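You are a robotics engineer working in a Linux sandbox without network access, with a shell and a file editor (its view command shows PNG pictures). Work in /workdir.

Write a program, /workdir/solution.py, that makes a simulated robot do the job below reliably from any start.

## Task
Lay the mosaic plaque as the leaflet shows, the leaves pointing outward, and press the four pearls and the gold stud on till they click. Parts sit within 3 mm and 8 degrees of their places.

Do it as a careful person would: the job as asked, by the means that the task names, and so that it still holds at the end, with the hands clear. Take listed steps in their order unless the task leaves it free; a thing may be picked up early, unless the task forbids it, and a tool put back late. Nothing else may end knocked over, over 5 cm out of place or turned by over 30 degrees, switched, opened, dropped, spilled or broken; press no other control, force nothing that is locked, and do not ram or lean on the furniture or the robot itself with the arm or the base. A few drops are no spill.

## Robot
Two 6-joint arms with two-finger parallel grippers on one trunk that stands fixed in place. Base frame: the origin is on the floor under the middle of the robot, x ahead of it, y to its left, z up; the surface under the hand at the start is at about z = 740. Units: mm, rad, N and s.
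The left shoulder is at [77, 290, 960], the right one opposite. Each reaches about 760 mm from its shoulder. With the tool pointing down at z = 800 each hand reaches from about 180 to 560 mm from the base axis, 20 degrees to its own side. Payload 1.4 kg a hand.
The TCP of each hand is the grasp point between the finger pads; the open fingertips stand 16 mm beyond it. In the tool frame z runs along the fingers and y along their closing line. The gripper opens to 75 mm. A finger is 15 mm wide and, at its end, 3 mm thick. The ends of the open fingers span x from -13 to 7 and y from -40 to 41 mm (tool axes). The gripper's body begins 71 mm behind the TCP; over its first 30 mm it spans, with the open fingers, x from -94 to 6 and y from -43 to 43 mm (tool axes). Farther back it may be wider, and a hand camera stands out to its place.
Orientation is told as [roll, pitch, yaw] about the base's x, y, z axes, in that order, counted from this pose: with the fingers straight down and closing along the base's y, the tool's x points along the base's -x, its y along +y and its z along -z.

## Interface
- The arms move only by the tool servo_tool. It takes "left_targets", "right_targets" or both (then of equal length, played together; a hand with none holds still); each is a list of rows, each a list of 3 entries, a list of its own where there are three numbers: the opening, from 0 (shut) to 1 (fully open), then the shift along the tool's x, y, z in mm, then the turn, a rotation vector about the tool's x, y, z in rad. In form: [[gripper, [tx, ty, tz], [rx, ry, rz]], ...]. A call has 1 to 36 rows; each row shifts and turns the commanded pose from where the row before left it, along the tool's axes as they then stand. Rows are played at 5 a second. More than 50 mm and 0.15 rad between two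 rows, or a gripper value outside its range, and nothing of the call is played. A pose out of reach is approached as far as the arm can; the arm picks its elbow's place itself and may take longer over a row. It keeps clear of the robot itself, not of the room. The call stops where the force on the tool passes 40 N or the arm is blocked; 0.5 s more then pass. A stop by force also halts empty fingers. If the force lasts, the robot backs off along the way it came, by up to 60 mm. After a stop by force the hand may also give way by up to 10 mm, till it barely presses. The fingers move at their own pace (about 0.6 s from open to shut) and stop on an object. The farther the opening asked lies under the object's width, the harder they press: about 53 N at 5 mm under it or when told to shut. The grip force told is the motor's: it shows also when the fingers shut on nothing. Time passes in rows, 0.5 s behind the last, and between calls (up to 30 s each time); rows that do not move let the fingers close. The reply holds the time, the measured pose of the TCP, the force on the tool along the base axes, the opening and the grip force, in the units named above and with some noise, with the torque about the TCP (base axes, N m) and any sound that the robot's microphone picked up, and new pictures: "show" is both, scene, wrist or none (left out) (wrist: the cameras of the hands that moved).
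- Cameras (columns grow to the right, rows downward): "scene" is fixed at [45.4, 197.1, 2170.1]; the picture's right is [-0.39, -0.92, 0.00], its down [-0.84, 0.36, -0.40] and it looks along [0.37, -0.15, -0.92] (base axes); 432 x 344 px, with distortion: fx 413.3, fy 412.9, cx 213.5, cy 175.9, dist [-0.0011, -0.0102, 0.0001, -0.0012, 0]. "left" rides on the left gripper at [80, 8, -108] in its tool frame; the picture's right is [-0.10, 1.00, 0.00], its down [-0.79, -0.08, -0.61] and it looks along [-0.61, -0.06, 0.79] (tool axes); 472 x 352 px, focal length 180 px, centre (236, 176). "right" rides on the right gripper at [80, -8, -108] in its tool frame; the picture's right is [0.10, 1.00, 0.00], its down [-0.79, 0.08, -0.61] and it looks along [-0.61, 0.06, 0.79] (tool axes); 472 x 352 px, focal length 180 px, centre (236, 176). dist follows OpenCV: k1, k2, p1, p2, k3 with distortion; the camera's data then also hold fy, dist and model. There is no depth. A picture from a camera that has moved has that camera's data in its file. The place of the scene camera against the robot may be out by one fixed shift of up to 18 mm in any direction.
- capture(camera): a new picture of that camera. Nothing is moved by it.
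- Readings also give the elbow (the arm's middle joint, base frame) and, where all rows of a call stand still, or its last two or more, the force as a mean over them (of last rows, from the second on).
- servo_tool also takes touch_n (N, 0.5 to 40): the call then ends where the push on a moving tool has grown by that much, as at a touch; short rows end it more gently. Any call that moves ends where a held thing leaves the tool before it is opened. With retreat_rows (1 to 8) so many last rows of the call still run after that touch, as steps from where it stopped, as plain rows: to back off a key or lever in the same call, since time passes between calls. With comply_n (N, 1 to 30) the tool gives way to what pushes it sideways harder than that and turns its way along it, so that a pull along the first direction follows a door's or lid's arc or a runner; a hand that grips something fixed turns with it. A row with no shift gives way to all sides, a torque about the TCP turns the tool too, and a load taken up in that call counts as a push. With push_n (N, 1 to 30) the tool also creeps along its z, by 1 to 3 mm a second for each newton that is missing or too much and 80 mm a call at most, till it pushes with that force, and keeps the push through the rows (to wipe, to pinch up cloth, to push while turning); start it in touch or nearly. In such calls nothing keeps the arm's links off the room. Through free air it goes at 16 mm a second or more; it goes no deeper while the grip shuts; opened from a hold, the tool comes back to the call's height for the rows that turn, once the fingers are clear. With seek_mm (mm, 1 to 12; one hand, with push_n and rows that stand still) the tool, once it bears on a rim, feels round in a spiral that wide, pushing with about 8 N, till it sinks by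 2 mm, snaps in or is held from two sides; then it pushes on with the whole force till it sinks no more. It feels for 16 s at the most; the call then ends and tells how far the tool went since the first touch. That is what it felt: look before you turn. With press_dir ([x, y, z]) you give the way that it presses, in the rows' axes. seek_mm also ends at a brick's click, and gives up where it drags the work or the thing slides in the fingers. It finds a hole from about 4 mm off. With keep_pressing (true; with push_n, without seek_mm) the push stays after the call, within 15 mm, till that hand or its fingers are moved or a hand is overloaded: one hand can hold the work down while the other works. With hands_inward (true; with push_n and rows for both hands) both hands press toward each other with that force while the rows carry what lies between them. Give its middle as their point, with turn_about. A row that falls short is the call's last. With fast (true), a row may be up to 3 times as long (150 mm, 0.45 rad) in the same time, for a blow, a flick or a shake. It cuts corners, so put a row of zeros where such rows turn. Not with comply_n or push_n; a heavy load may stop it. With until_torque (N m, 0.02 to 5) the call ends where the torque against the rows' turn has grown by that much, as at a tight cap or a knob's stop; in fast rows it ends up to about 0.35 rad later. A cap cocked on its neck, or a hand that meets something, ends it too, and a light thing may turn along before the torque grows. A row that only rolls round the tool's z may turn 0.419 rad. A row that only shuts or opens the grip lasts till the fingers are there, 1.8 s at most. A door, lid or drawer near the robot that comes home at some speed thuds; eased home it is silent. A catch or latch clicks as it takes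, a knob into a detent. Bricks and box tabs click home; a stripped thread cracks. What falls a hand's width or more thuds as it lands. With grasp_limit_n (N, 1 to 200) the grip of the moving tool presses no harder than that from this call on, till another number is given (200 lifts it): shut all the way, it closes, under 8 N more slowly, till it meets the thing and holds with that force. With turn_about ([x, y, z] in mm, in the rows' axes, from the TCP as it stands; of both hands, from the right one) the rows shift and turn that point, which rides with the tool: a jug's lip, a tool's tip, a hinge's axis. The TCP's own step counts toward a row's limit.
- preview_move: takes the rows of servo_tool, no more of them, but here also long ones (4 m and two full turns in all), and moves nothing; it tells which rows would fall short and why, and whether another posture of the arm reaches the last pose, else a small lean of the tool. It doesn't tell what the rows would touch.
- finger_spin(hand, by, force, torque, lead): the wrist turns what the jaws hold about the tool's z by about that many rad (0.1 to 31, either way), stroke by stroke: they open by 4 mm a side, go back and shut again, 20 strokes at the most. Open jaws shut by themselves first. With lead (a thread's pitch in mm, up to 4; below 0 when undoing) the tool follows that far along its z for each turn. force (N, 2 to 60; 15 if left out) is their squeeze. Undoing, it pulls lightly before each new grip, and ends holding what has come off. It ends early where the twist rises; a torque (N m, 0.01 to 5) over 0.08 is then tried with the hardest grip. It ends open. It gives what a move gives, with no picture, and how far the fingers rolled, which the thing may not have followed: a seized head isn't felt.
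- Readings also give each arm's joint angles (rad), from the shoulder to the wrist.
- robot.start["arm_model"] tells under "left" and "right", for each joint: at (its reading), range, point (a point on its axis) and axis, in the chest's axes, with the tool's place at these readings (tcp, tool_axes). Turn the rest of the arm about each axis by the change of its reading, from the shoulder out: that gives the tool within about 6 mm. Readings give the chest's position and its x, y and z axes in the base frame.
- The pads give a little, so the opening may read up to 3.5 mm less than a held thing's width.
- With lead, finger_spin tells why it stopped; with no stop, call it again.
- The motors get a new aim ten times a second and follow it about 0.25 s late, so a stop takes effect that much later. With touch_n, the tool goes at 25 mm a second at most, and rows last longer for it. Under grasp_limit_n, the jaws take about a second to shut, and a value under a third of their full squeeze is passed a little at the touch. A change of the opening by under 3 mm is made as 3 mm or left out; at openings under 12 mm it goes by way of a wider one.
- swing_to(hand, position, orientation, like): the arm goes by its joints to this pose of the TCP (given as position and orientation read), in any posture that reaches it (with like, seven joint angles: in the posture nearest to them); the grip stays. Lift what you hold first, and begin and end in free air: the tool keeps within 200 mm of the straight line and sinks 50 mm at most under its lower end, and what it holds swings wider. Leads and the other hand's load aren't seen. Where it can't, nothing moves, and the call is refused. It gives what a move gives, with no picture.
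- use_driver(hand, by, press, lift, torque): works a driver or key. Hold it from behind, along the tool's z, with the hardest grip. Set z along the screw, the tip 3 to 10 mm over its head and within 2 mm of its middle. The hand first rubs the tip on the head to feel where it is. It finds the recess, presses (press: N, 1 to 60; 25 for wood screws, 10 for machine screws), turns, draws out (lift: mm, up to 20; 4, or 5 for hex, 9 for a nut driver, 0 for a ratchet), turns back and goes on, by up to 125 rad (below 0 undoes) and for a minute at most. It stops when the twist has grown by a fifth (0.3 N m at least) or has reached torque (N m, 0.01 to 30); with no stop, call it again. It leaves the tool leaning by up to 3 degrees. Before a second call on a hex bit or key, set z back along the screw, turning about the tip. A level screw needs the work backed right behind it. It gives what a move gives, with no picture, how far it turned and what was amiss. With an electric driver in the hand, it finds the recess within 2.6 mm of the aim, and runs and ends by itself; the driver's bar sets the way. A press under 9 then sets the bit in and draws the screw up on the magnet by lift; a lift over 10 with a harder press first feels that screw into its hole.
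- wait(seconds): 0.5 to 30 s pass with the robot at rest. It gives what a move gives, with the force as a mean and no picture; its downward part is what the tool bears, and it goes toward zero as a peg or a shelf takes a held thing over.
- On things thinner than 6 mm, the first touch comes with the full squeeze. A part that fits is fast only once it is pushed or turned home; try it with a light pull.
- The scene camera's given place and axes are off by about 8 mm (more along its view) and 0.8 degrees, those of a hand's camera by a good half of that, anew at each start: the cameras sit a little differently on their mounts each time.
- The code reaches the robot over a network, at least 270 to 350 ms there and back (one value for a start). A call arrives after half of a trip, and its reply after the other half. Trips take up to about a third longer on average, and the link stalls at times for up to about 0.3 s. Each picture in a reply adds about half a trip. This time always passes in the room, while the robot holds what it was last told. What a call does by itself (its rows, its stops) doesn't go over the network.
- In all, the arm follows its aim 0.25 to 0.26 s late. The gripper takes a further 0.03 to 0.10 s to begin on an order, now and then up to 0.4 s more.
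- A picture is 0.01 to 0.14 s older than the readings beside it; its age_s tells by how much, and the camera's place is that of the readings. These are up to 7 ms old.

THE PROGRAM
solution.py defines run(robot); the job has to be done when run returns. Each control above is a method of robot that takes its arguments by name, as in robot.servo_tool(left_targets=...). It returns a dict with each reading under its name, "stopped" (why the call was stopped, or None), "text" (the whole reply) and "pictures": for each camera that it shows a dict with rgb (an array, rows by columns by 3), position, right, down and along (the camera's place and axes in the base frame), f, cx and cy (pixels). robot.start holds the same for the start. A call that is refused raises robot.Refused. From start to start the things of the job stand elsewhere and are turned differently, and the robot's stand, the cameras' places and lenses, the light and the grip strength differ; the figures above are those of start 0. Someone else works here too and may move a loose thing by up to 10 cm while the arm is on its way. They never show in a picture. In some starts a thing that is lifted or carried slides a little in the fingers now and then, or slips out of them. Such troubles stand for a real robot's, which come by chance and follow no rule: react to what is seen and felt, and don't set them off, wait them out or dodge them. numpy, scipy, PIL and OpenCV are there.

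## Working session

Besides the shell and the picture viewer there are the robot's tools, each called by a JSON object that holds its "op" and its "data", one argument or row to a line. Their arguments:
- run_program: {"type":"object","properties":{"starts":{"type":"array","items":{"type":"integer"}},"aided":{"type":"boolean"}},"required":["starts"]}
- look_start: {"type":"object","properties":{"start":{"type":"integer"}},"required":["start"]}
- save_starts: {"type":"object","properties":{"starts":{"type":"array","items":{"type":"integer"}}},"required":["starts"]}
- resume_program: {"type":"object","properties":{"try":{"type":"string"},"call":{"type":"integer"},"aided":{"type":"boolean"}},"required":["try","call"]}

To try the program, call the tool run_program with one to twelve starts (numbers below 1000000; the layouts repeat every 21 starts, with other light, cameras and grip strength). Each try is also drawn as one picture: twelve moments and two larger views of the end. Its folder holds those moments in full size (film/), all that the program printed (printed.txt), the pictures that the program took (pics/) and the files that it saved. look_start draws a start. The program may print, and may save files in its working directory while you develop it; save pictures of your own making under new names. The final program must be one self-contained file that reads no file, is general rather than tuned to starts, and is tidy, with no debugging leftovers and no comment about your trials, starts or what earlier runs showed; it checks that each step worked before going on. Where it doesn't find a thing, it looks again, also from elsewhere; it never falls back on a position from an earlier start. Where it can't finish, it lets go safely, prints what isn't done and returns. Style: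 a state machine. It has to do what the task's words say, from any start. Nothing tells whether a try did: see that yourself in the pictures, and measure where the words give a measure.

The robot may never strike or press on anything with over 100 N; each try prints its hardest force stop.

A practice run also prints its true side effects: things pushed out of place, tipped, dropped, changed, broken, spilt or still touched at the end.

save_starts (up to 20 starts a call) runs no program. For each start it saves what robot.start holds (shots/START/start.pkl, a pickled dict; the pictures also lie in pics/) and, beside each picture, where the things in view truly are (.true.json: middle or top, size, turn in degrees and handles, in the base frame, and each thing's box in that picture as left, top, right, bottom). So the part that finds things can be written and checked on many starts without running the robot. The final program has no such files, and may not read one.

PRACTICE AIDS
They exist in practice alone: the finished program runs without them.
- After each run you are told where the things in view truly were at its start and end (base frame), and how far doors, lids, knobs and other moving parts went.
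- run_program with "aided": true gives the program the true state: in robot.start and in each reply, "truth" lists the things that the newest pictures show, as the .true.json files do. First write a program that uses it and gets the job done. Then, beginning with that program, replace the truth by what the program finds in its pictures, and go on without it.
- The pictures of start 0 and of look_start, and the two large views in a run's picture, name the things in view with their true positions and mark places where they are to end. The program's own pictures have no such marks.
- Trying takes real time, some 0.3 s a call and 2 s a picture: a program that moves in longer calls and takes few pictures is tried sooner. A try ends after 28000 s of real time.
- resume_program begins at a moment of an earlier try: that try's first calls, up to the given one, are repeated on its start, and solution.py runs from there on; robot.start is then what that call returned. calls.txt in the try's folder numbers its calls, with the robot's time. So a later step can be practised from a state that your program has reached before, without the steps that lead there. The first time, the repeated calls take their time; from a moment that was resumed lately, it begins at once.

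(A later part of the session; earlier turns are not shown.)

```bash
cd /workdir && cat src/f_arm.py src/g_find.py src/h_scout.py
```

```text
# ---------------------------------------------------------------------------
# Moving an arm. A "hand" pose is the true pose of the tool, as the filter knows it.
# ---------------------------------------------------------------------------

FULL_GAP = 75.0
ROWS_PER_CALL = 36
LEAST_RADIUS = 260.0
JOINT_STIFFNESS = np.array([62, 62, 62, 17, 10, 10.0])
# A fading shake of all joints leaves them in the middle of their friction's play.
SHAKE = np.outer([1.5, -1.2, 1, -0.8, 0.6, -0.4, 0, 0], [0.006, 0.016, -0.02, 0.01, 0.008, 0.008])
BODY_ROW = 230
WOOD = np.array([195, 170, 130.0])


class Trouble(Exception):
    """A step did not go as planned."""


class Arm:
    def __init__(self, robot, side, world):
        self.robot, self.side, self.world = robot, side, world
        self.mount = MOUNTS[side]
        self.opening = FULL_GAP
        self.load = None
        self.calibrated = False
        self.tints, self.finger_views = [], []
        self.take(robot.start)
        self.aim = self.joints

    def take(self, reply):
        self.reply = reply
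        self.joints = joints_for(self.side, read_tool(reply, self.side))
        self.gap = reply[self.side + "_finger_gap"]
        self.force = np.array(reply[self.side + "_ft_force"])

    def hand_at(self, joints):
        return self.world.camera(self.side, joints) @ inverse(self.mount)

    @property
    def hand(self):
        return self.hand_at(self.joints)

    def joints_for(self, hand):
        return self.world.joints(self.side, hand @ self.mount)

    def room(self, hands):
        """How much the joints have to spare at each hand pose; below 0 if it is too far off or too near the trunk."""
        points = hands[..., None, :2, 3] - hands[..., None, :2, 2] * np.array([[0], [150]])
        radius = np.linalg.norm(points - SHOULDERS[self.side][:2], axis=-1).min(-1)
        return np.minimum(joint_room(self.world.rough_joints(self.side, hands @ self.mount)), (radius - LEAST_RADIUS) / 100)

    def polar(self, hand):
        """Bearing and radius from the shoulder, height, and roll, pitch and yaw against that bearing."""
        x, y, z = hand[:3, 3] - SHOULDERS[self.side]
        bearing = np.arctan2(y, x)
        angles = Rotation.from_matrix(rotation(-UP * bearing) @ hand[:3, :3] @ DOWN_AXES).as_euler("xyz")
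        return np.r_[bearing, np.hypot(x, y), z, angles]

    def from_polar(self, values):
        turn = rotation(UP * values[0])
        return pose(SHOULDERS[self.side] + turn @ (values[1], 0, values[2]),
                    turn @ Rotation.from_euler("xyz", values[3:]).as_matrix() @ DOWN_AXES)

    def course(self, *hands, pace=22.0):
        """Joint aims that sweep from one hand pose to the next, easing in and out of each."""
        course = [self.aim]
        for hand in hands:
            start, goal = course[-1], self.joints_for(hand)
            if joint_room(goal) < -0.1:
                raise Trouble(f"the {self.side} arm does not reach {hand[:3, 3].round()}")
            ends = self.polar(self.hand_at(start)), self.polar(hand)
            stride = pose_step(inverse(self.hand_at(start)) @ hand)
            count = int(max(np.linalg.norm(stride[:3]), 300 * np.linalg.norm(stride[3:])) / pace) + 2
            for share in 0.5 - 0.5 * np.cos(np.linspace(0, np.pi, count + 1)[1:]):
                joints = self.joints_for(self.from_polar(ends[0] + share * (ends[1] - ends[0])))
                course.append(joints if joint_room(joints) > -0.1 else start + share * (goal - start))
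            course.append(goal)
        return course[1:]

    def play(self, course, picture=False, **options):
        """Play joint aims as rows of tool steps."""
        rows, aims = [], [self.aim]
        for goal in course:
            start = aims[-1]
            stride = pose_step(inverse(tool_at(self.side, start)) @ tool_at(self.side, goal))
            count = int(max(np.linalg.norm(stride[:3]) / 42, np.linalg.norm(stride[3:]) / 0.13)) + 1
            aims += [start + (goal - start) * (k + 1) / count for k in range(count)]
        for before, after in zip(aims, aims[1:]):
            stride = pose_step(inverse(tool_at(self.side, before)) @ tool_at(self.side, after))
            rows.append([self.opening / FULL_GAP, stride[:3].tolist(), stride[3:].tolist()])
        for first in range(0, len(rows), ROWS_PER_CALL):
            show = "wrist" if picture and first + ROWS_PER_CALL >= len(rows) else "none"
            targets = {self.side + "_targets": rows[first:first + ROWS_PER_CALL]}
            self.take(self.robot.servo_tool(**targets, show=show, **options))
            if self.reply["stopped"] or "out of reach" in self.reply["text"]:
                self.aim = self.joints
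                raise Trouble(f"the {self.side} arm stopped: {self.reply['stopped'] or 'out of reach'}")
        self.aim = aims[-1]

    def move(self, *hands, picture=False, settle=True):
        course = self.course(*hands)
        self.play(course + list(course[-1] + SHAKE if settle else []), picture)
        if settle:
            # Commands are relative, so the absolute aim is only known from where the arm comes to rest.
            self.aim = self.aim + 0.6 * (self.joints - self.aim)
        return self.view() if picture else None

    def grip(self, opening, picture=False):
        self.opening = float(np.clip(opening, 0, FULL_GAP))
        self.play([self.aim] * 4, picture)
        return self.view() if picture else None

    def view(self):
        """The newest picture, balanced on the table's wood, with the hand masked."""
        picture = self.reply["pictures"][self.side]
        self.world.arrive(self.side, self.joints)
        pixels = picture["rgb"][:150:3, ::3].reshape(-1, 3) / WOOD
        wooden = pixels[(np.ptp(pixels, axis=1) < 0.16 * pixels.mean(1)) & (pixels.mean(1) > 0.62)]
        if len(wooden) > 1500 or not self.tints:
            self.tints.append(np.median(wooden if len(wooden) else pixels, 0))
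        view = View(picture, self.world.camera(self.side, self.joints), np.median(self.tints[:12], 0))
        view.arm, view.joints, view.gap = self, self.joints, self.gap
        self.mask_hand(view)
        return view

    def mask_hand(self, view):
        view.hidden[:] = 0
        view.hidden[BODY_ROW:] = 1
        for rings in view.pixels(apply(inverse(self.mount), finger_rings(view.gap))):
            for pair in zip(rings, rings[1:]):
                hull = cv2.convexHull(np.round(np.concatenate(pair) * 8).astype(np.int32))
                cv2.fillConvexPoly(view.hidden, hull, 1, shift=3)
        view.hidden = cv2.dilate(view.hidden, np.ones((3, 3), np.uint8))

    def find_fingers(self, view):
        """Measure how the camera sits on the hand, from the fingers' outline in all such pictures so far."""
        own = copy.copy(view)
        own.camera, own.hidden = MOUNTS[self.side], np.zeros_like(view.hidden)
        own.hidden[BODY_ROW:] = 1
        self.finger_views.append((own, finger_shape(view.gap)))
        fit = fit_pose(self.finger_views, np.eye(4), (3, 3, 3, 0.006, 0.006, 0.006), ((3, 16), (3, 9), (2, 6)) + COARSE[1:])
        self.mount = inverse(fit.pose) @ MOUNTS[self.side]
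        self.mask_hand(view)
        return fit


# ---------------------------------------------------------------------------
# Finding and following the parts in the hand cameras' pictures
# ---------------------------------------------------------------------------

LEAST_SCORE = {**dict.fromkeys(SHAPES, 0.7), "pearl": 0.62, "stud": 0.5}
LEAST_EDGES = {**dict.fromkeys(PLATES, 50), **dict.fromkeys(TILE_COLOURS, 30), **dict.fromkeys(CAP_COLOURS, 9)}
MAP_STEP = 3.0
MAP_GRID = np.stack(np.meshgrid(np.arange(120, 820, MAP_STEP), np.arange(-600, 700, MAP_STEP), indexing="ij"), -1)


def plate_guesses(view, kind):
    """Poses at which the base's or the lattice's pattern best matches the picture as seen from above."""
    height = TABLE + BASE_HEIGHT + (LATTICE_HEIGHT + 1) * (kind == "lattice")
    points = np.c_[MAP_GRID.reshape(-1, 2), np.full(MAP_GRID.size // 2, height)]
    where = view.project(points).reshape(MAP_GRID.shape).astype(np.float32)
    red, green, blue = cv2.split(cv2.remap(view.rgb, where, None, cv2.INTER_LINEAR) + 1)
    seen = view.shows(points).reshape(red.shape)
    pattern = np.zeros((111, 111), np.float32)

    def paint(outlines, value):
        cv2.fillPoly(pattern, [np.round((o[:, 1::-1] / MAP_STEP + 55) * 8).astype(np.int32) for o in outlines], value, shift=3)

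    if kind == "base":
        feature = np.clip((np.sqrt(red * blue) / green - 1.35) / 0.15, -1, 1)
        paint([square(BASE_SIDE + 30)], -1)
        paint([square(BASE_SIDE)], 1)
    else:
        feature = np.clip((np.minimum(green, blue) - 155) / 35, -1, 1)
        paint([square(LATTICE_SIDE + 14)], -1)
        paint([SHAPES[kind].vertices[loop] for loop in SHAPES[kind].loops[-1]], 1)
    yaws = np.arange(-45, 45, 4)
    scores = np.array([cv2.filter2D(feature * seen, -1, cv2.warpAffine(
        pattern, cv2.getRotationMatrix2D((55, 55), float(yaw), 1), pattern.shape)) for yaw in yaws])
    best, guesses = scores.max(0), []
    for _ in range(3):
        i, j = np.unravel_index(np.argmax(best), best.shape)
        if best[i, j] > 0.15 * np.abs(pattern).sum():
            z = height - LATTICE_HEIGHT * (kind == "lattice")
            guesses.append(flat_pose(*MAP_GRID[i, j], z, np.radians(yaws[np.argmax(scores[:, i, j])])))
        cv2.circle(best, (int(j), int(i)), 8, 0, -1)
    return guesses


def fit_bias(view, thing):
    """The covariance of the error that a fit shares among all its edges; it is greatest along the line of sight."""
    sight = apply(inverse(thing.pose), view.camera[:3, 3]) - thing.shape.middle
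    distance = np.linalg.norm(sight)
    blur = 0.25 * distance / view.focal / (BASE_SIDE if thing.kind in PLATES else 14 if thing.kind in CAP_COLOURS else 40)
    noise = np.diag(np.square([0.0006 * distance] * 3 + [blur * (4 if thing.kind in CAP_COLOURS else 1.3)] * 3))
    noise[:3, :3] += np.outer(sight, sight) * blur ** 2
    about = twist_map(pose(thing.shape.middle))
    return about @ noise @ about.T


def stages_for(view, place, doubt, size):
    pixels = (np.sqrt(np.trace(doubt[:3, :3])) + size * np.sqrt(np.trace(doubt[3:, 3:]))) * view.focal
    pixels /= np.linalg.norm(view.camera[:3, 3] - place[:3, 3])
    return FINE if pixels < 2 else COARSE if pixels < 7 or size < 50 else WIDE


# For each small part: the range of hue in degrees, of saturation, and of the area that it shows in square mm.
BLOBS = {"leaf": ((95, 205), (0.15, 1), (150, 1800)), "clover": ((245, 312), (0.08, 1), (150, 1800)),
         "pegged": ((-6, 19), (0.42, 1), (110, 1500)), "daisy": ((44, 66), (0.45, 1), (110, 1500)),
         "stud": ((26, 54), (0.6, 1), (70, 380)), "pearl": ((-30, 330), (0, 0.24), (70, 380))}


def blob_points(view, kind):
    """Places on the table that show about the colour and the size of a small part."""
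    hues, saturations, areas = BLOBS[kind]
    hue, saturation, value = cv2.split(cv2.cvtColor(cv2.GaussianBlur(view.rgb, (0, 0), 0.8), cv2.COLOR_RGB2HSV))
    mask = (((hue - hues[0]) % 360 <= hues[1] - hues[0]) & (saturation >= saturations[0]) & (saturation <= saturations[1])
            & (value > (95 if kind == "pearl" else 55)) & (view.hidden == 0)).astype(np.uint8)
    mask = cv2.morphologyEx(mask, cv2.MORPH_OPEN, np.ones((2, 2), np.uint8))
    mask = cv2.morphologyEx(mask, cv2.MORPH_CLOSE, np.ones((3, 3) if kind == "pearl" else (5, 5), np.uint8))
    points = []
    for contour in cv2.findContours(mask, cv2.RETR_EXTERNAL, cv2.CHAIN_APPROX_NONE)[0]:
        moments = cv2.moments(cv2.convexHull(contour))
        if moments["m00"] < 12:
            continue
        pixel = np.array([moments["m10"], moments["m01"]]) / moments["m00"] - 1
        point = view.on_plane(pixel, TABLE + BOARD + 3)
        local = apply(inverse(view.camera), point)
        area = (moments["m00"] + len(contour) / 2) * local[2] ** 3 / np.linalg.norm(local) / view.focal ** 2
        if areas[0] < area < areas[1] and np.linalg.norm(local) < 420:
            points.append(point)
    return points


def lying_pose(centre, heading):
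    """A cap on its side, its dome pointing along the heading."""
    return flat_pose(*centre, heading) @ pose(axes=rotation((0, np.pi / 2, 0))) @ pose(-CAP_HEIGHT / 2 * UP)


def cap_fit(view, kind, centre, others=(), leeway=4):
    """The best fit of a cap whose middle is near the given point, upright or on its side."""
    sights, slack = [(view, SHAPES[kind])], (leeway, leeway, leeway, 0.25, 0.25, 0.01)
    upright = fit_pose(sights, pose(centre - CAP_HEIGHT / 2 * UP), slack, COARSE[1:], others)
    centre = apply(upright.pose, CAP_HEIGHT / 2 * UP) if upright.score > 0.4 else centre
    if upright.misfit < 0.12:
        return upright
    lying = min((fit_pose(sights, lying_pose(centre, k * np.pi / 4), slack, COARSE[2:], others) for k in range(8)),
                key=lambda fit: fit.misfit)
    return lying if lying.misfit < upright.misfit - 0.03 else upright


def tile_fit(view, kind, centre, others=()):
    """The best fit of a tile that stands about upright near the given point."""
    sights, slack = [(view, SHAPES[kind])], (5, 5, 4, 0.15, 0.15, 0.4)
    fits = [fit_pose(sights, flat_pose(*centre - 4 * UP, yaw), slack, COARSE[:3], others) for yaw in np.radians([0, 30, 60])]
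    best = min(fits, key=lambda fit: fit.misfit).pose
    turns = range(4 if kind == "leaf" else 1)
    return min((fit_pose(sights, best @ flat_pose(0, 0, 0, k * np.pi / 2), slack, COARSE[1:], others) for k in turns),
               key=lambda fit: fit.misfit)


def plate_fit(view, kind, others=()):
    fits = [fit_pose([(view, SHAPES[kind])], guess, (15, 15, 15, 0.05, 0.05, 0.08), WIDE[2:], others)
            for guess in plate_guesses(view, kind)]
    return max(fits, key=lambda fit: fit.score, default=Fit(np.eye(4)))


GROUND_STEP = 2.0
GROUND_ORIGIN = np.array([100.0, -620])
GROUND = np.stack(np.meshgrid(np.arange(360), np.arange(660), indexing="ij"), -1) * GROUND_STEP + GROUND_ORIGIN


def ground_cells(points):
    cells = np.round((points[..., :2] - GROUND_ORIGIN) / GROUND_STEP).astype(int)
    return np.clip(cells[..., 0], 0, GROUND.shape[0] - 1), np.clip(cells[..., 1], 0, GROUND.shape[1] - 1)


def middle_of(thing):
    return apply(thing.pose, thing.shape.middle)


def distance_to(view, thing):
    return np.linalg.norm(middle_of(thing) - view.camera[:3, 3])


def share_shown(view, thing):
    return view.shows(apply(thing.pose, thing.shape.edge_points[::7])).mean()


class Scout:
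    """Keeps the world up to date from each picture: follows known parts and adds new ones."""

    def __init__(self, world):
        self.world = world
        self.laid = []
        self.woodness = np.zeros(GROUND.shape[:2], np.float32)

    def parts(self):
        """The followed things, and the small parts that are laid on them."""
        return self.world.things + [Thing(kind, carrier.pose @ offset) for kind, carrier, offset in self.laid]

    def surroundings(self, view, thing):
        """The bodies that may overlap the thing in the picture."""
        def cone(part):
            return unit(middle_of(part) - view.camera[:3, 3]), np.arcsin(min(part.shape.radius / distance_to(view, part), 1))

        sight, spread = cone(thing)
        parts = [(part, 1) for part in self.parts() if part is not thing]
        if view.arm.load and view.arm.load is not thing:
            view.arm.load.pose = view.camera @ inverse(view.arm.mount) @ view.arm.load.grip
            parts.append((view.arm.load, 2))
        return [(part.shape, part.pose, rank) for part, rank in parts
                if np.arccos(min(cone(part)[0] @ sight, 1)) < spread + cone(part)[1]]

    def study(self, view, focus=None):
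        things = sorted(self.world.things, key=lambda t: (t.kind not in PLATES, t is not focus, distance_to(view, t)))
        followed = 0
        for thing in things:
            plate, shown = thing.kind in PLATES, share_shown(view, thing)
            if shown < (0.15 if plate else 0.3 if thing is focus else 0.9) or distance_to(view, thing) > (500 if plate else 330):
                continue
            if self.follow(view, thing):
                followed += 1
            elif plate:
                self.relocate(view, thing)
            elif not thing.placed:
                thing.trust -= 2
                if thing.trust < 0:
                    self.world.remove(thing)
            if followed >= 6 and not plate:
                break
        self.discover(view)

    def follow(self, view, thing, guess=None):
        """Fit the thing where it is expected, and take the fit in if it is sound."""
        doubt = self.world.doubt(view.arm.side, view.joints, thing.pose, thing)
        slack = 4 * doubt + np.diag(np.square([0.5] * 3 + [0.5 / thing.shape.radius] * 3))
        stages = stages_for(view, thing.pose, doubt, thing.shape.radius)
        fit = fit_pose([(view, thing.shape)], thing.pose if guess is None else guess, slack, stages,
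                       self.surroundings(view, thing), prior=thing.pose)
        moved = pose_step(inverse(thing.pose) @ fit.pose)
        noise = fit_bias(view, thing)
        sound = fit.score > LEAST_SCORE[thing.kind] and fit.count > LEAST_EDGES[thing.kind]
        if not sound or moved @ np.linalg.solve(doubt + noise, moved) > 40:
            return False
        self.world.observe(view.arm.side, view.joints, thing, fit, noise)
        thing.trust, thing.last_view = min(thing.trust + 1, 3), view
        self.rest(thing)
        view.camera = self.world.camera(view.arm.side, view.joints)
        return True

    def rest(self, thing):
        """A small part that lies flat lies either on the table or on a board."""
        cap = thing.kind in CAP_COLOURS
        if thing.kind in PLATES or thing.levelled or thing.placed or tilt_of(thing.pose) > (0.2 if cap else 0.09):
            return
        around = self.woodness[ground_cells(thing.position[:2] + circle(thing.shape.radius + 4, 40))]
        board = np.mean(around[around != 0] < 0) if np.count_nonzero(around) > 15 else 0.4
        doubt = self.world.height_doubt(thing)
        for height, evident in ((TABLE, board < 0.08), (TABLE + BOARD, board > 0.65)):
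            off = abs(thing.position[2] - height)
            if off < 2 + 2 * doubt and evident and thing.trust > 1 or doubt < 1.2 and off < 2.5:
                self.world.level(thing, height)
                thing.levelled = True
                return

    def relocate(self, view, plate):
        """Look for a plate that is not where it was expected."""
        lattice = self.world.find("lattice")
        stacked = lattice is not None and lattice.placed
        fit = plate_fit(view, "lattice" if stacked else plate.kind)
        if fit.score < (0.6 if self.laid else 0.8) or fit.count < 150:
            return
        guess = fit.pose @ flat_pose(0, 0, 0, np.round((yaw_of(plate.pose) - yaw_of(fit.pose)) / (np.pi / 2)) * np.pi / 2)
        if self.follow(view, plate, guess):
            return
        shift = flat_pose(*guess[:2, 3], plate.position[2], yaw_of(guess)) @ inverse(flat_pose(*plate.position, yaw_of(plate.pose)))
        for thing in self.world.things:
            if thing is plate or stacked and (thing.placed or thing.kind == "base"):
                thing.pose = shift @ thing.pose
                self.world.loosen(thing, (8, 8, 0, 0, 0, 0.06))
        self.follow(view, plate)

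    def discover(self, view):
        for kind in PLATES:
            if not self.world.find(kind) and not (view.arm.load and view.arm.load.kind == kind):
                fit = plate_fit(view, kind)
                if fit.score > 0.85 and fit.count > 250:
                    height = TABLE + BASE_HEIGHT + 2 * (kind == "lattice")
                    spread = (30, 30, 0.01, 0.001, 0.001, 0.2) if kind == "base" else (30, 30, 3, 0.02, 0.02, 0.2)
                    self.adopt(view, kind, flat_pose(*fit.pose[:2, 3], height, yaw_of(fit.pose)), spread, fit.pose)
        if not view.arm.calibrated:
            return
        self.map_ground(view)
        for kind in BLOBS:
            for point in blob_points(view, kind):
                if self.explained(view, point):
                    continue
                others = self.surroundings(view, Thing(kind, pose(point)))
                fit = (cap_fit if kind in CAP_COLOURS else tile_fit)(view, kind, point, others)
                found = Thing(kind, fit.pose)
                if (fit.score > LEAST_SCORE[kind] + 0.08 and fit.count > 1.5 * LEAST_EDGES[kind]
                        and share_shown(view, found) > 0.9 and distance_to(view, found) < 310):
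                    turn = 0.5 if kind in CAP_COLOURS else 0.2
                    self.adopt(view, kind, fit.pose, (8, 8, 8, turn, turn, 0.2))

    def adopt(self, view, kind, place, spread, guess=None):
        thing = self.world.add(kind, place, spread)
        thing.trust = 0
        if not self.follow(view, thing, guess):
            self.world.remove(thing)

    def explained(self, view, point):
        """Whether a known part stands on the line of sight to the point."""
        sight = unit(point - view.camera[:3, 3])
        for part in self.parts() + [view.arm.load] * bool(view.arm.load):
            if part.kind == "lattice" and np.abs(apply(inverse(part.pose), view.on_plane(
                    view.project(point), part.position[2]))[:2]).max() < LATTICE_SIDE / 2 + 4:
                return True
            if part.kind not in PLATES and np.linalg.norm(np.cross(
                    middle_of(part) - view.camera[:3, 3], sight)) < 0.75 * part.shape.radius:
                return True
        return False

    def map_ground(self, view):
        """Count for each spot how often it showed the table's wood rather than a board."""
        near = np.linalg.norm(GROUND - view.camera[:2, 3], axis=2) < 260
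        points = np.c_[GROUND[near], np.full(near.sum(), TABLE + 2)]
        shown = view.shows(points)
        column, row = np.round(view.project(points[shown])).astype(int).T
        red, green, blue = cv2.GaussianBlur(view.rgb, (0, 0), 1.2)[row, column].T + 1
        yellowness = np.log(green ** 2 / (red * blue))
        brown = (red > 1.25 * blue) & (red < 1.85 * blue) & (yellowness > -0.03) & (yellowness < 0.25)
        votes = np.zeros(len(points), np.float32)
        votes[shown] = brown * np.sign(yellowness - 0.08)
        self.woodness[near] = np.clip(self.woodness[near] + votes, -3, 3)

    def heights(self, without=None):
        """A map of how high the things on the table stand; what is not known as bare table counts as a board."""
        bare = cv2.medianBlur((self.woodness > 0).astype(np.uint8), 5)
        heights = np.where(bare, TABLE, TABLE + BOARD).astype(np.float32)
        tops = []
        for part in self.parts():
            if part is not without:
                points = apply(part.pose, part.shape.vertices)
                for face in np.flatnonzero(part.shape.normals @ part.pose[2, :3] > 0.3):
                    outline = points[part.shape.loops[face][0]]
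                    tops.append((outline[:, 2].max(), (outline[:, 1::-1] - GROUND_ORIGIN[::-1]) / GROUND_STEP))
        for top, outline in sorted(tops, key=lambda entry: entry[0]):
            cv2.fillPoly(heights, [np.round(outline * 8).astype(np.int32)], float(top), shift=3)
        return heights
```

```bash
cd /workdir && cat src/i_plan.py src/j_job.py
```

```text
# ---------------------------------------------------------------------------
# Choosing grasps, and places on the table where a part can be grasped anew
# ---------------------------------------------------------------------------

PINCH = np.array([1.0, 0, 12])
TIP_LENGTH, TIP_HALF_WIDTH = 4.0, 5.4
LEANS = np.radians([-24, -12, 0, 8, 16, 23, 29, 34, 38, 41])
HEADINGS = np.arange(32) * np.pi / 16
GRASP_ROOM = 14.0
CAMERA_HULL = 27 * unit(np.array([(0, 0, -1.0), (1, 0, -1), (-1, 0, -1), (0, 1, -1), (0, -1, -1)]))
REGRASP_COST = 3.0
SPOTS = np.array([(x, y) for x in (250, 300, 350, 400) for y in range(-300, 301, 50)], float)


def pinch(lean, heading, floor, point=(0, 0)):
    """The hand's pose that pinches above the point, with the fingers' lowest corner at the floor."""
    depth = TIP_LENGTH * np.cos(lean) + TIP_HALF_WIDTH * abs(np.sin(lean))
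    return pose((*point, floor + depth), leaning(lean, heading)) @ pose(-PINCH)


class Grasps:
    """Hand poses in a part's axes, each with its width and with how far the part is from sitting square in the jaws."""

    def __init__(self, entries):
        self.hands, self.widths, self.skews, self.costs = (np.array(column) for column in zip(*entries))


def knob_skew(kind, heading):
    first, period = {"pegged": (heading, 1), "daisy": (np.pi / 8, np.pi / 4),
                     "clover": (np.pi / 4, np.pi / 2), "leaf": (0, np.pi)}[kind]
    return abs(wrap(heading - first, period))


def grasps_for(kind):
    if kind == "lattice":
        return Grasps((pinch(lean, heading, -3, -back * CELL_STEP * np.sqrt(2) * np.array([np.cos(heading), np.sin(heading)])),
                       2 * np.sqrt(2) * CELL_STEP - CELL_SIDE, 0, 2 * back)
                      for lean in LEANS[2:] for heading in HEADINGS[4::8] for back in (0, 1))
    if kind in TILE_COLOURS:
        return Grasps((pinch(lean, heading, PLATE_HEIGHT + 3), 2 * np.abs(KNOBS[kind] @ (-np.sin(heading), np.cos(heading))).max(),
                       knob_skew(kind, heading), 3 * knob_skew(kind, heading) + (lean < 0))
                      for lean in LEANS[1:] for heading in HEADINGS)
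    upright = [(pinch(lean, 0, 2), 2 * CAP_RADIUS, 0, lean < 0) for lean in LEANS[1:]]
    lying = inverse(lying_pose((0, 0, CAP_RADIUS), 0))
    return Grasps(upright + [(lying @ pinch(lean, heading, 2, (-1, 0)), 2 * CAP_RADIUS + 3 * abs(np.sin(2 * heading)),
                              1, 3 * abs(wrap(heading, np.pi))) for lean in LEANS for heading in HEADINGS[::2]])


GRASPS = {kind: grasps_for(kind) for kind in SHAPES if kind != "base"}


def spins(place, angles):
    return np.array([place @ flat_pose(0, 0, 0, angle) for angle in angles])


def like_poses(kind, place):
    """The poses of a loose part from which its grasps are counted."""
    if kind not in CAP_COLOURS:
        return place[None]
    if tilt_of(place) < np.pi / 4:
        return spins(place, HEADINGS)
    return spins(place, [np.arctan2(-place[2, 1], -place[2, 0])])


def stations(kind):
    """Poses at which a part may be let go over a spot, and by how much it then has to tip to stand."""
    if kind in TILE_COLOURS:
        poses = spins(np.eye(4), HEADINGS[::2] if kind == "leaf" else HEADINGS[:8:2])
        return poses, np.zeros(len(poses))
    tips = np.repeat(np.radians([0, -12, 12, -24, 24]), 16)
    poses = [flat_pose(0, 0, CAP_RADIUS * abs(np.sin(tip)), yaw) @ pose(axes=rotation((0, tip, 0)))
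             for tip, yaw in zip(tips, np.tile(HEADINGS[::2], 5))]
    return np.array(poses + [lying_pose((0, 0, CAP_RADIUS), yaw) for yaw in HEADINGS[::2]]), np.r_[np.abs(tips), np.zeros(16)]


def hand_points(arm, hands, opening):
    """Points on the fingertips and under the camera, for one hand pose or many."""
    local = np.r_[finger_rings(opening)[:, :3].reshape(-1, 3), [arm.mount[:3, 3]]]
    points = local @ np.swapaxes(hands[..., :3, :3], -1, -2) + hands[..., None, :3, 3]
    return np.concatenate([points[..., :-1, :], points[..., -1:, :] + CAMERA_HULL], -2)


class Planner:
    """Finds the cheapest way to get a part of one kind onto one of its open seats."""

    def __init__(self, arms, scout, kind, seats):
        self.arms, self.scout, self.kind = list(arms), scout, kind
        self.grasps = GRASPS[kind]
        self.heights = self.blurred_heights()
        self.seats = [seat for seat in seats for _ in seat.turns]
        self.turns = np.concatenate([seat.turns for seat in seats])
        self.goals = np.concatenate([spins(seat.pose, seat.turns) for seat in seats])
        self.values = np.array([seat.delay for seat in self.seats])
        self.onward = self.strains(self.goals) + self.values[:, None] + 20 * self.grasps.skews
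        self.onward = self.onward.min(1)
        if kind != "lattice":
            self.add_stations()

    def blurred_heights(self, without=None):
        return cv2.dilate(self.scout.heights(without), np.ones((3, 3), np.uint8))

    def strain(self, arm, hands, heights):
        """How awkward each hand pose is for the arm; infinite where it is out of reach."""
        costs = np.full(hands.shape[:-2], np.inf)
        usable = (hands[..., 2, 2] < -0.68) & (np.abs(hands[..., 2, 1]) < 0.5)
        hands = hands[usable]
        room = arm.room(hands)
        outward = unit(hands[:, :2, 3] - SHOULDERS[arm.side][:2])
        swing = np.arctan2(np.sum(outward * hands[:, :2, 1], 1), -np.sum(outward * hands[:, :2, 0], 1))
        points = hand_points(arm, hands, self.grasps.widths.min() + GRASP_ROOM)
        squeeze = np.clip(1 - (points[..., 2] - heights[ground_cells(points)]).min(-1), 0, None)
        cost = ((np.arccos(np.minimum(-hands[:, 2, 2], 1)) / 0.55) ** 4 + (hands[:, 2, 1] / 0.25) ** 2 + 2 * squeeze
                + (np.clip(0.3 - room, 0, None) / 0.18) ** 2 + (swing / 2) ** 2)
        costs[usable] = np.where(room > 0.02, cost, np.inf)
        return costs

    def strains(self, places, heights=None):
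        """The strain for each arm, place and grasp."""
        hands = places[:, None] @ self.grasps.hands
        return np.array([self.strain(arm, hands, self.heights if heights is None else heights) for arm in self.arms])

    def add_stations(self):
        free = cv2.distanceTransform((self.heights <= TABLE).astype(np.uint8), cv2.DIST_L2, 3) * GROUND_STEP
        crowding = np.clip(55 - free[ground_cells(SPOTS)], 0, None) / 10
        radii = np.array([np.linalg.norm(SPOTS - SHOULDERS[arm.side][:2], axis=1) for arm in self.arms])
        chosen = np.argsort(crowding + np.abs(radii - 400).max(0) / 60)[:6]
        chosen = chosen[crowding[chosen] < 2.8]
        if not len(chosen):
            return
        local, tips = stations(self.kind)
        places = np.concatenate([pose((*spot, TABLE)) @ local for spot in SPOTS[chosen]])
        strains = self.strains(places)
        standing = np.array([tilt_of(place) < 1 for place in local]) & (self.kind in CAP_COLOURS)
        for _ in range(2):
            values = (strains + self.grasps.costs + self.onward[:, None]).min((0, 2)).reshape(len(chosen), -1)
            if standing.any():
                values[:, standing] = values[:, standing & (tips == 0)].min(1, keepdims=True)
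            values = (values + REGRASP_COST + 3 * tips + crowding[chosen, None]).ravel()
            self.onward = np.minimum(self.onward, (strains + values[:, None]).min(1))
        self.goals, self.values = np.concatenate([self.goals, places]), np.r_[self.values, values]

    def pick(self, thing):
        """The cost, the arm, the hand's pose in the part's axes and the width of the best grasp."""
        places = like_poses(thing.kind, thing.pose)
        costs = self.strains(places, self.blurred_heights(thing)) + self.grasps.costs + self.onward[:, None]
        arm, place, grasp = np.unravel_index(np.argmin(costs), costs.shape)
        return (costs.min(), self.arms[arm], inverse(thing.pose) @ places[place] @ self.grasps.hands[grasp],
                self.grasps.widths[grasp])

    def put(self, arm):
        """The cost and the best goal for the part in hand: a seat and a turn on it, or else a pose on the table."""
        costs = self.strain(arm, self.goals @ inverse(arm.load.grip), self.heights) + self.values
        costs[:len(self.seats)] += 20 * arm.load.skew
        best = int(np.argmin(costs))
        if best < len(self.seats):
            return costs[best], self.seats[best], self.turns[best]
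        return costs[best], None, self.goals[best]


# ---------------------------------------------------------------------------
# The job
# ---------------------------------------------------------------------------

ORDER = ("lattice", "pearl", "pegged", "daisy", "leaf", "clover", "stud")
PARKING = {"left": pose((300, 430, 930), leaning(0, 0)), "right": pose((300, -430, 930), leaning(0, 0))}
SURVEY = {"left": ((560, 340), (440, 460), (400, 300), (290, 130)),
          "right": ((280, -20), (290, -200), (330, -370), (470, -350), (470, -120), (610, -60), (630, -210), (620, -370))}
# Finger gap, distance, swing and lean of the looks at the base that calibrate an arm.
CALIBRATION = ((75, 330, 0, 0.1), (30, 270, 0.7, 0.1), (60, 260, -0.7, 0.35), (20, 230, 0, 0.55), (45, 260, 0, -0.1))


class Seat:
    """A place of the plaque, given on the part that carries it."""

    def __init__(self, world, kind, carrier, position, turns):
        self.world, self.kind, self.carrier = world, kind, carrier
        self.offset, self.turns = pose(position), np.array(turns)
        self.filled = self.done = False
        self.delay = 0.0

    @property
    def pose(self):
        return self.world.find(self.carrier).pose @ self.offset


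def all_seats(world):
    quarters = HEADINGS[::8]
    seats = [Seat(world, "lattice", "base", (0, 0, 0), quarters)]
    seats += [Seat(world, "pearl", "base", (*peg, LATTICE_HEIGHT), HEADINGS) for peg in PEGS]
    seats += [Seat(world, kind, "lattice", (x, y, 0), [np.arctan2(y, x)] if kind == "leaf" else quarters)
              for kind, cells in CELLS.items() for x, y in cells]
    return seats + [Seat(world, "stud", "pegged", (0, 0, KNOB_HEIGHT), HEADINGS)]


class Load(Thing):
    """A part in the fingers; grip is its pose in the hand's axes."""

    def __init__(self, kind, grip):
        super().__init__(kind, grip)
        self.grip = self.taken = grip
        self.skew = 0.0


def raised(place, height):
    return pose(UP * height) @ place


def viewpoint(arm, point, distance, swing, lean):
    """The reachable hand pose that comes nearest to the wished view of a point."""
    bearing = np.arctan2(*(point - SHOULDERS[arm.side])[1::-1])
    options = np.array(np.meshgrid(distance * np.array([1, 1.15, 1.35, 1.6]), swing + np.array([0, -0.3, 0.3, -0.6, 0.6, -1, 1]),
                                   np.radians(np.arange(-30, 46, 5)), (-0.33, -0.5, -0.65))).reshape(4, -1).T
    hands = np.array([pose(point, leaning(tilt, bearing + off)) @ pose(-apply(arm.mount, far * unit(np.array([0, slope, 1]))))
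                      for far, off, tilt, slope in options])
    costs = np.abs(options - (distance, swing, lean, -0.33)) @ (0.008, 1, 1, 2)
    costs[(arm.room(hands) < 0.1) | (hands[:, 2, 3] < point[2] + 42)] = np.inf
    if np.isinf(costs.min()):
        raise Trouble(f"the {arm.side} arm has no view of {point.round()}")
    return hands[np.argmin(costs)]


class Job:
    """The state machine: each state is a method that returns the next one."""

    def __init__(self, robot):
        self.world = World()
        self.scout = Scout(self.world)
        self.arms = {side: Arm(robot, side, self.world) for side in SHOULDERS}
        self.seats = all_seats(self.world)
        self.arm = self.arms["right"]
        self.thing = self.seat = None

    def run(self, state=None):
        state = state or self.calibrate
        while state:
            try:
                state = state()
            except Trouble as trouble:
                print(trouble)
                state = self.recover

    # Moving and looking

    def use(self, arm):
        if arm is not self.arm:
            self.travel(PARKING[self.arm.side], picture=False, settle=False)
            self.arm = arm

    def lowest(self, hand):
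        low = hand_points(self.arm, hand, self.arm.gap)[:, 2].min()
        load = self.arm.load
        return min(low, apply(hand @ load.grip, load.shape.vertices)[:, 2].min()) if load else low

    def travel(self, goal, picture=True, settle=True):
        """Go to a hand pose by way of a height that clears what stands in between."""
        arm, start = self.arm, self.arm.hand
        ends = arm.polar(start), arm.polar(goal)
        way = np.array([arm.from_polar(values) for values in np.linspace(*ends, 30)])
        width = 45 + (arm.load.shape.radius if arm.load else 0)
        swept = np.zeros(GROUND.shape[:2], np.uint8)
        for points in (way[:, :3, 3], (way @ arm.mount)[:, :3, 3]):
            cv2.polylines(swept, [np.int32(ground_cells(points)).T[:, ::-1]], False, 1, int(2 * width / GROUND_STEP))
        ceiling = self.scout.heights()[swept > 0].max() + (14 if arm.calibrated else 60)
        above = [raised(hand, ceiling - self.lowest(hand)) for hand in (start, goal) if self.lowest(hand) < ceiling - 3]
        return arm.move(*above, goal, picture=picture, settle=settle)

    def study(self, view, focus=None):
        if self.arm.load:
            self.check_load(view)
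        self.scout.study(view, focus)
        return view

    def look(self, point, distance=230, swing=0.0, lean=0.1, focus=None):
        return self.study(self.travel(viewpoint(self.arm, point, distance, swing, lean)), focus)

    def check_load(self, view):
        """Measure how the part sits in the fingers."""
        arm, load = self.arm, self.arm.load
        hand = view.camera @ inverse(arm.mount)
        load.pose = hand @ load.grip
        to_part = np.kron(np.eye(2), load.taken[:3, :3].T)
        turn = 0.02 if load.kind == "lattice" else 0.05
        doubt = to_part @ np.diag(np.square([1.0, 0.6, 0.8, turn / 2, turn, turn])) @ to_part.T
        others = [(shape, place, 1) for shape, place, _ in self.scout.surroundings(view, load)]
        fit = fit_pose([(view, load.shape)], load.pose, 4 * doubt, COARSE, others, 2, hand @ load.taken)
        load.fit = fit
        if fit.score < LEAST_SCORE[load.kind] - 0.1:
            return False
        soften = np.linalg.inv(np.eye(6) + fit.information @ fit_bias(view, load))
        away = pose_step(inverse(hand @ load.taken) @ fit.pose)
        load.grip = load.taken @ step_pose(np.linalg.solve(soften @ fit.information + np.linalg.inv(doubt),
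                                                           soften @ (fit.information @ away + fit.pull)))
        return True

    def servo(self, goal, tolerance, tries, focus):
        """Move and look till the hand stands at the pose that goal() gives; the tolerance is in mm."""
        for _ in range(tries):
            self.study(self.arm.move(goal(), picture=True), focus)
            error = pose_step(inverse(goal()) @ self.arm.hand)
            lever = self.arm.load.shape.radius if self.arm.load else 20
            if max(np.linalg.norm(error[:3]), lever * np.linalg.norm(error[3:]) / 1.5) < tolerance:
                return True
        return False

    def open_seats(self):
        kind = next((kind for kind in ORDER for seat in self.seats if seat.kind == kind and not seat.done), None)
        return [seat for seat in self.seats if seat.kind == kind and not seat.done]

    def planner(self, kind):
        seats = [seat for seat in self.seats if seat.kind == kind and not seat.filled]
        for seat in seats:
            seat.delay = (700 - seat.pose[0, 3]) / 200
        return Planner(self.arms.values(), self.scout, kind, seats)

    # States

    def calibrate(self):
        """Each arm learns its errors from a few looks at the base, and then looks over its side of the table."""
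        for arm in self.arms.values():
            self.use(arm)
            for gap, distance, swing, lean in CALIBRATION:
                base = self.world.find("base")
                point = base.position if base else np.array([450, 100, TABLE + BASE_HEIGHT])
                arm.opening = gap
                view = self.travel(viewpoint(arm, point, distance, swing, lean))
                arm.find_fingers(view)
                if len(arm.finger_views) == 1:
                    self.world.observe_mount(arm.side, arm.mount, (1, 1, 1.5, 0.01, 0.01, 0.01))
                    view.camera = self.world.camera(arm.side, view.joints)
                self.study(view)
            arm.calibrated, arm.opening = True, FULL_GAP
            for point in SURVEY[arm.side]:
                self.look(np.r_[point, TABLE + BOARD])
        return self.choose

    def choose(self):
        seats = self.open_seats()
        if not seats:
            return self.finish
        loose = [thing for thing in self.world.things if thing.kind == seats[0].kind and not thing.placed]
        if not loose:
            return self.search
        planner = self.planner(seats[0].kind)
        plans = [planner.pick(thing) for thing in loose]
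        best = int(np.argmin([plan[0] - thing.trust for plan, thing in zip(plans, loose)]))
        cost, arm, self.grasp_pose, self.width = plans[best]
        if np.isinf(cost):
            raise Trouble(f"no grasp for the {seats[0].kind}")
        self.thing = loose[best]
        self.use(arm)
        return self.approach

    def approach(self):
        arm, thing = self.arm, self.thing
        arm.opening = min(self.width + GRASP_ROOM, FULL_GAP)
        view = self.study(self.travel(raised(thing.pose @ self.grasp_pose, 40)), thing)
        if thing.last_view is not view:
            if thing in self.world.things:
                self.world.remove(thing)
            return self.choose
        return self.grasp

    def grasp(self):
        arm, thing = self.arm, self.thing
        self.servo(lambda: thing.pose @ self.grasp_pose, 1.3, 3, thing)
        grip = inverse(arm.hand) @ thing.pose
        arm.grip(0)
        if thing in self.world.things:
            self.world.remove(thing)
        if arm.gap < self.width - 8:
            raise Trouble("the grasp missed")
        pinched = apply(grip @ self.grasp_pose, PINCH)
        arm.load = Load(thing.kind, pose((0, -pinched[1], 0)) @ grip)
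        self.study(arm.move(raised(arm.hand, 20), picture=True))
        return self.carry

    def carry(self):
        arm = self.arm
        cost, self.seat, goal = self.planner(arm.load.kind).put(arm)
        if self.seat is None:
            self.station = goal
            return self.set_down
        self.turn = goal
        self.study(self.travel(self.seated(30)))
        return self.insert

    def seated(self, height=0.0):
        """The hand's pose at which its load is this far above the seat."""
        return self.seat.pose @ flat_pose(0, 0, height, self.turn) @ inverse(self.arm.load.grip)

    def insert(self):
        return None

    def set_down(self):
        return None

    def search(self):
        return None

    def recover(self):
        return None

    def finish(self):
        return None


def run(robot):
    Job(robot).run()
```

```bash
cd /workdir && cat dev/hooks.py dev/ed.py dev/show.py dev/rp.py exp/e5.py dev/t26.py dev/t27.py; cat dev/c2.py
```

```text
# ---- development hooks ----
import pickle, time, traceback, base64, zlib, io
np.set_printoptions(precision=2, suppress=True, linewidth=200)
LOG = dict(calls=[], notes=[], views=[], states=[])
class Spy:
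    def __init__(s, robot): s.robot, s.start, s.Refused = robot, robot.start, robot.Refused; LOG['start'] = robot.start
    def __getattr__(s, name):
        def call(**kw):
            try: r = getattr(s.robot, name)(**kw)
            except s.Refused as e: LOG['calls'].append((name, kw, str(e))); raise
            LOG['calls'].append((name, kw, r))
            if r.get('stopped') or 'click' in r.get('text', '') or 'thud' in r.get('text', ''): note('!', r.get('stopped'), [l for l in r['text'].split('\n') if 'click' in l or 'thud' in l])
            return r
        return call
def note(*a):
    LOG['notes'].append('%d ' % len(LOG['calls']) + ' '.join('%.2f' % x if isinstance(x, float) else str(x) for x in a))
def dump_job(job):
    class P(pickle.Pickler):
        def persistent_id(s, o):
            if isinstance(o, Spy): return 'robot'
            if isinstance(o, View): return 'none'
            if isinstance(o, Shape): return next((k for k in SHAPES if SHAPES[k] is o), 'covered' if o is COVERED_BASE else 'none')
            if isinstance(o, type) and o.__name__ in globals() and globals()[o.__name__] is o and o.__module__ == __name__: return 'class ' + o.__name__
            if isinstance(o, dict) and 'text' in o: return 'reply'
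    b = io.BytesIO(); P(b).dump(job); return zlib.compress(b.getvalue())
def load_job(data, robot):
    class U(pickle.Unpickler):
        def persistent_load(s, k):
            return globals()[k[6:]] if k.startswith('class ') else {'robot': robot, 'none': None, 'covered': COVERED_BASE, 'reply': robot.start, **SHAPES}[k]
    return U(io.BytesIO(zlib.decompress(data))).load()
_study = Job.study
def study(self, view, *a, **k):
    r = _study(self, view, *a, **k); arm = view.arm; load = arm.load
    LOG['views'].append(dict(call=len(LOG['calls']), side=arm.side, state=LOG['states'][-1][1], camera=view.camera, mount=arm.mount, gap=view.gap, tint=np.median(arm.tints[:12], 0),
        parts=[(t.kind, t.pose, t.last_view is view) for t in self.scout.parts()], load=load and (load.kind, load.grip, load.taken)))
    if load and hasattr(load, 'fit'): note('  load %.2f/%d' % (load.fit.score, load.fit.count), pose_step(inverse(load.taken) @ load.grip) * [1, 1, 1, 57, 57, 57])
    return r
Job.study = study
_move = Arm.move
def move(self, *hands, **k):
    self.wanted = hands[-1]; return _move(self, *hands, **k)
Arm.move = move
STOP_AT = None
def drive(self, state=None):
    state = state or self.calibrate
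    while state:
        LOG['states'].append((len(LOG['calls']), state.__name__, dump_job(self) if state.__name__ in ('choose', 'insert', 'press') else None))
        note('>', state.__name__, self.arm.side[0], self.thing and self.thing.kind, 't=%.0f' % self.arm.reply['t'])
        if STOP_AT and STOP_AT(self, state.__name__): break
        state = self.step(state)
def step(self, state):
    try: return state()
    except Trouble as trouble: note('TROUBLE', trouble); return self.recover
if not hasattr(Job, 'step'): Job.step = step
RESUME = None
def run(robot):
    t0 = time.process_time(); spy = Spy(robot)
    try:
        job = load_job(base64.b64decode(RESUME[1]), spy) if RESUME else Job(spy)
        drive(job, getattr(job, RESUME[0]) if RESUME else None)
    except Exception: note(traceback.format_exc()); print(traceback.format_exc()[-600:])
    print('calls %d views %d cpu %.0f' % (len(LOG['calls']), len(LOG['views']), time.process_time() - t0))
    pickle.dump(LOG, open('log.pkl', 'wb')); open('notes.txt', 'w').write('\n'.join(LOG['notes']) + '\n')
def sub(f,a,b,n=1):
    f=f if '/' in f else '/workdir/src/'+f
    s=open(f).read(); assert a in s,(f,a[:80]); open(f,'w').write(s.replace(a,b,n))
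def between(f,a,b,new):
    f=f if '/' in f else '/workdir/src/'+f
    s=open(f).read(); i=s.index(a); j=s.index(b,i+1) if b else len(s); open(f,'w').write(s[:i]+new+s[j:])
# usage: show.py run [first last step] [zoom] [crop]   -> v/a.png overlays of logged views
from c2 import *
def load(run):
    import glob
    d=sorted(glob.glob(f'/workdir/runs/*{run}'))[-1]; return pickle.load(open(d+'/log.pkl','rb'))
class FakeArm(Arm):
    def __init__(s,side,mount): s.side,s.mount=side,mount
def view_of(L,e):
    r=L['calls'][e['call']-1][2]; v=View(r['pictures'][e['side']],e['camera'],e['tint']); v.gap=e['gap']; v.arm=FakeArm(e['side'],e['mount']); v.arm.mask_hand(v); v.reply=r; v.hand=e['camera']@inverse(e['mount']); return v
def bodies_of(v,e):
    B=[(SHAPES[k],P,1) for k,P,_ in e['parts']]
    if e['load']: B.append((SHAPES[e['load'][0]],v.hand@e['load'][1],2))
    return B
def sheet(L,calls,z=1.5,crop=0,cols=None,draw=True,out='v/a.png'):
    ims=[];lab=[]
    for e in L['views']:
        if e['call'] in calls:
            v=view_of(L,e); B=bodies_of(v,e) if draw else []
            im=overlay(v,B,z,crop=crop,at=apply(v.hand,[8,0,18])) if crop else overlay(v,B,z)[int(112*z):]
            ims.append(im); lab.append('%d %s %s'%(e['call'],e['side'][0],e['state']))
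    mont(ims,cols or max(1,1600//ims[0].shape[1]),out,1,lab)
if __name__=='__main__':
    a=sys.argv; calls=eval('np.r_['+a[2]+']')
    sheet(load(a[1]),calls,float(a[3]) if len(a)>3 else 1.1,int(a[4]) if len(a)>4 else 0,draw=len(a)<6)
# offline replay of a logged run through the current sources
from show import *
import c2
class Played:
    class Refused(Exception): pass
    def __init__(s,L,first=0,last=10**6): s.start=L['start'] if first==0 else L['calls'][first-1][2]; s.L,s.k,s.last=L,first,last
    def __getattr__(s,name):
        def call(**kw):
            if s.k>=min(len(s.L['calls']),s.last): raise KeyboardInterrupt
            s.k+=1; return s.L['calls'][s.k-1][2]
        return call
def replay_views(L,first=0,last=10**6,job=None,each=None):
    """feed logged views to a scout (perception only)"""
    J=job or Job(Played(L))
    for e in L['views']:
        if not first<e['call']<=last: continue
        A=J.arm=J.arms[e['side']]; A.take(L['calls'][e['call']-1][2]); v=A.view(); v.call=e['call']
        if len(A.finger_views)<5:
            A.find_fingers(v)
            if len(A.finger_views)==1: J.world.observe_mount(A.side,A.mount,(1,1,1.5,.01,.01,.01)); v.camera=J.world.camera(A.side,v.joints)
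        else: A.calibrated=True
        A.load=e['load'] and Load(e['load'][0],e['load'][1])
        if A.load and e['load'][0]=='lattice' and J.world.find('lattice'): J.world.remove(J.world.find('lattice'))
        J.scout.study(v)
        if each: each(J,v,e)
    return J

def insert(self):
    arm=self.arm
    for k in range(4):
        self.study(arm.move(self.seated(PEG_HEIGHT+3),picture=True)); e=pose_step(inverse(self.seat.pose@flat_pose(0,0,0,self.turn))@arm.hand@arm.load.grip); note('err',e*[1,1,1,1e3,1e3,1e3])
        if np.hypot(*e[:2])+116*abs(e[5])<1.0: break
    c=arm.course(self.seated(3),pace=4); arm.play(c+list(c[-1]+SHAKE),picture=True); self.study(arm.view())
    e=pose_step(inverse(self.seat.pose@flat_pose(0,0,0,self.turn))@arm.hand@arm.load.grip); note('down',e*[1,1,1,1e3,1e3,1e3],arm.force)
    place=self.seat.pose@flat_pose(0,0,0,self.turn); arm.grip(60); arm.load=None
    t=self.world.add('lattice',place,(2,2,2,.02,.02,.02)); t.placed=True
    self.study(arm.move(raised(arm.hand,50),picture=True)); note('lattice',pose_step(inverse(self.seat.pose@flat_pose(0,0,0,self.turn))@t.pose)*[1,1,1,1e3,1e3,1e3])
    self.seat.filled=self.seat.done=True
    return self.capviews
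def capviews(self):
    self.arm.opening=34
    for kind,side in (('pearl','left'),('stud','right')):
        self.use(self.arms[side]); self.arm.opening=34
        if side=='right':
            b=self.world.find('base').position; v=self.look(np.array([640,b[1]-140,748]),210); pts=[p for p in blob_points(v,'stud') if not self.scout.explained(v,p)] or [t.position for t in self.world.things if t.kind=='stud']
        else: pts=[t.position+[0,0,7] for t in self.world.things if t.kind==kind]
        for p in pts[:4]:
            for sw,lean in ((0,.1),(.6,.45))+((-.6,.3),)*(kind=='stud'):
                try: self.look(p,165,sw,lean)
                except Trouble as e: note(e)
Job.insert=insert; Job.capviews=capviews
from rp import *
for run in sys.argv[1:]:
  L=load(run); print(run); prev=None
  for e in L['views']:
    if e['state']!='sweep': continue
    v=view_of(L,e); P=[p for k,p,f in e['parts'] if k=='lattice'][0]; r=v.reply
    f=fit_pose([(v,SHAPES['lattice'])],P if prev is None else prev,(19,19,9,.03,.03,.03),WIDE[1:]); prev=f.pose
    th=P@inverse(f.pose)@v.hand; q=joints_for('left',read_tool(r,'left'))
    print(e['aim'][1:4],q[1:4],'%.2f'%f.score,th[:3,3]-v.hand[:3,3],rotation_vector(th@inverse(v.hand))*57,r['left_position'],r['left_elbow'],r['left_ft_force'])
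from rp import *
import t16
for s in (1,2,3,5,7,14,17,18):
    W,arms,sc,V=t16.replay(f'011_start{s}'); T=true_things(s); b=[t for t in T if 'base' in t['name']][0]; l=[t for t in T if 'lattice' in t['name']][0]
    P=[];Q=[]
    base=W.find('base'); G=flat_pose(*b['centre'][:2],758,yaw_of(base.pose)+wrap(np.radians(b['yaw'])-yaw_of(base.pose),np.pi/2))@inverse(base.pose)
    for t in W.things:
        if t.kind in TILE_COLOURS or t.kind in PLATES:
            c=middle_of(t); u=min(T,key=lambda u:np.linalg.norm(apply(G,c)[:2]-u['centre'][:2])); P+=[c[0]+1j*c[1]]*(1+4*(t.kind in PLATES)); Q+=[complex(*u['centre'][:2])]*(1+4*(t.kind in PLATES))
    P,Q=np.array(P),np.array(Q); a=np.angle(np.sum((Q-Q.mean())*np.conj(P-P.mean()))); o=Q.mean()-P.mean()*np.exp(1j*a); G=flat_pose(o.real,o.imag,0,a)
    for side,A in arms.items():
        sh=pose(SHOULDERS[side]); R=pose_step(inverse(sh)@G@W.root(side)@sh); row=''
        for p,ln in (((300,0,100),0),((450,0,-190),0),((350,200,-190),0),((350,-200,-190),0),((600,0,-190),.6)):
            H=pose(SHOULDERS[side]+(p[0],p[1],p[2]-100*(p[2]>0)),leaning(ln,np.arctan2(p[1],p[0]))); q=joints_for(side,H); row+=' %s'%((G@A.hand_at(q))[:3,3]-H[:3,3]).round(0)
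        print(s,side[0],(W.errors[side][OFFSET]*1e3).round(0),(R*[1,1,1,1e3,1e3,1e3]).round(0),row)
import os
os.environ['OMP_NUM_THREADS']='1';os.environ['OPENBLAS_NUM_THREADS']='1'
import sys,pickle,time,glob,json
sys.path.insert(0,'/workdir/dev')
from mont import mont
from plot import plot
for f in sorted(glob.glob('/workdir/src/*.py'),key=lambda f:f.replace('b2_','b_z')): exec(compile(open(f).read(),f,'exec'))
np.set_printoptions(precision=2,suppress=True,linewidth=200)
class Stub:
    def __init__(s,start): s.start=start
def overlay(v,bodies,z=3,active=None,crop=None,at=None):
    im=cv2.resize(v.rgb[:,:,::-1].clip(0,255).astype(np.uint8),None,fx=z,fy=z,interpolation=cv2.INTER_CUBIC)
    m=match_edges(v,bodies,active or len(bodies),1,1.5,3000) if bodies else None
    if m is not None:
        for p,g,o in zip(m['pixels'],m['good'],m['offset']):
            cv2.circle(im,tuple(np.round(((p+.5)*z-.5)*4).astype(int)),3,(0,255,0) if g and abs(o)<.7 else (255,0,0),-1,cv2.LINE_AA,2)
    if crop:
        c=v.project(bodies[0][1][:3,3]+[0,0,6] if at is None else at)*z; im=cv2.getRectSubPix(im,(crop,crop),tuple(np.clip(c,0,np.array(im.shape[1::-1])-1)))
    return cv2.rotate(im,cv2.ROTATE_180)
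def true_things(start):
    out={}
    for f in glob.glob(f'/workdir/shots/{start%21}/pics/*.true.json'):
        for t in json.load(open(f))['things']: out[(t['name'],tuple(t['centre']))]=t
    return list(out.values())
```

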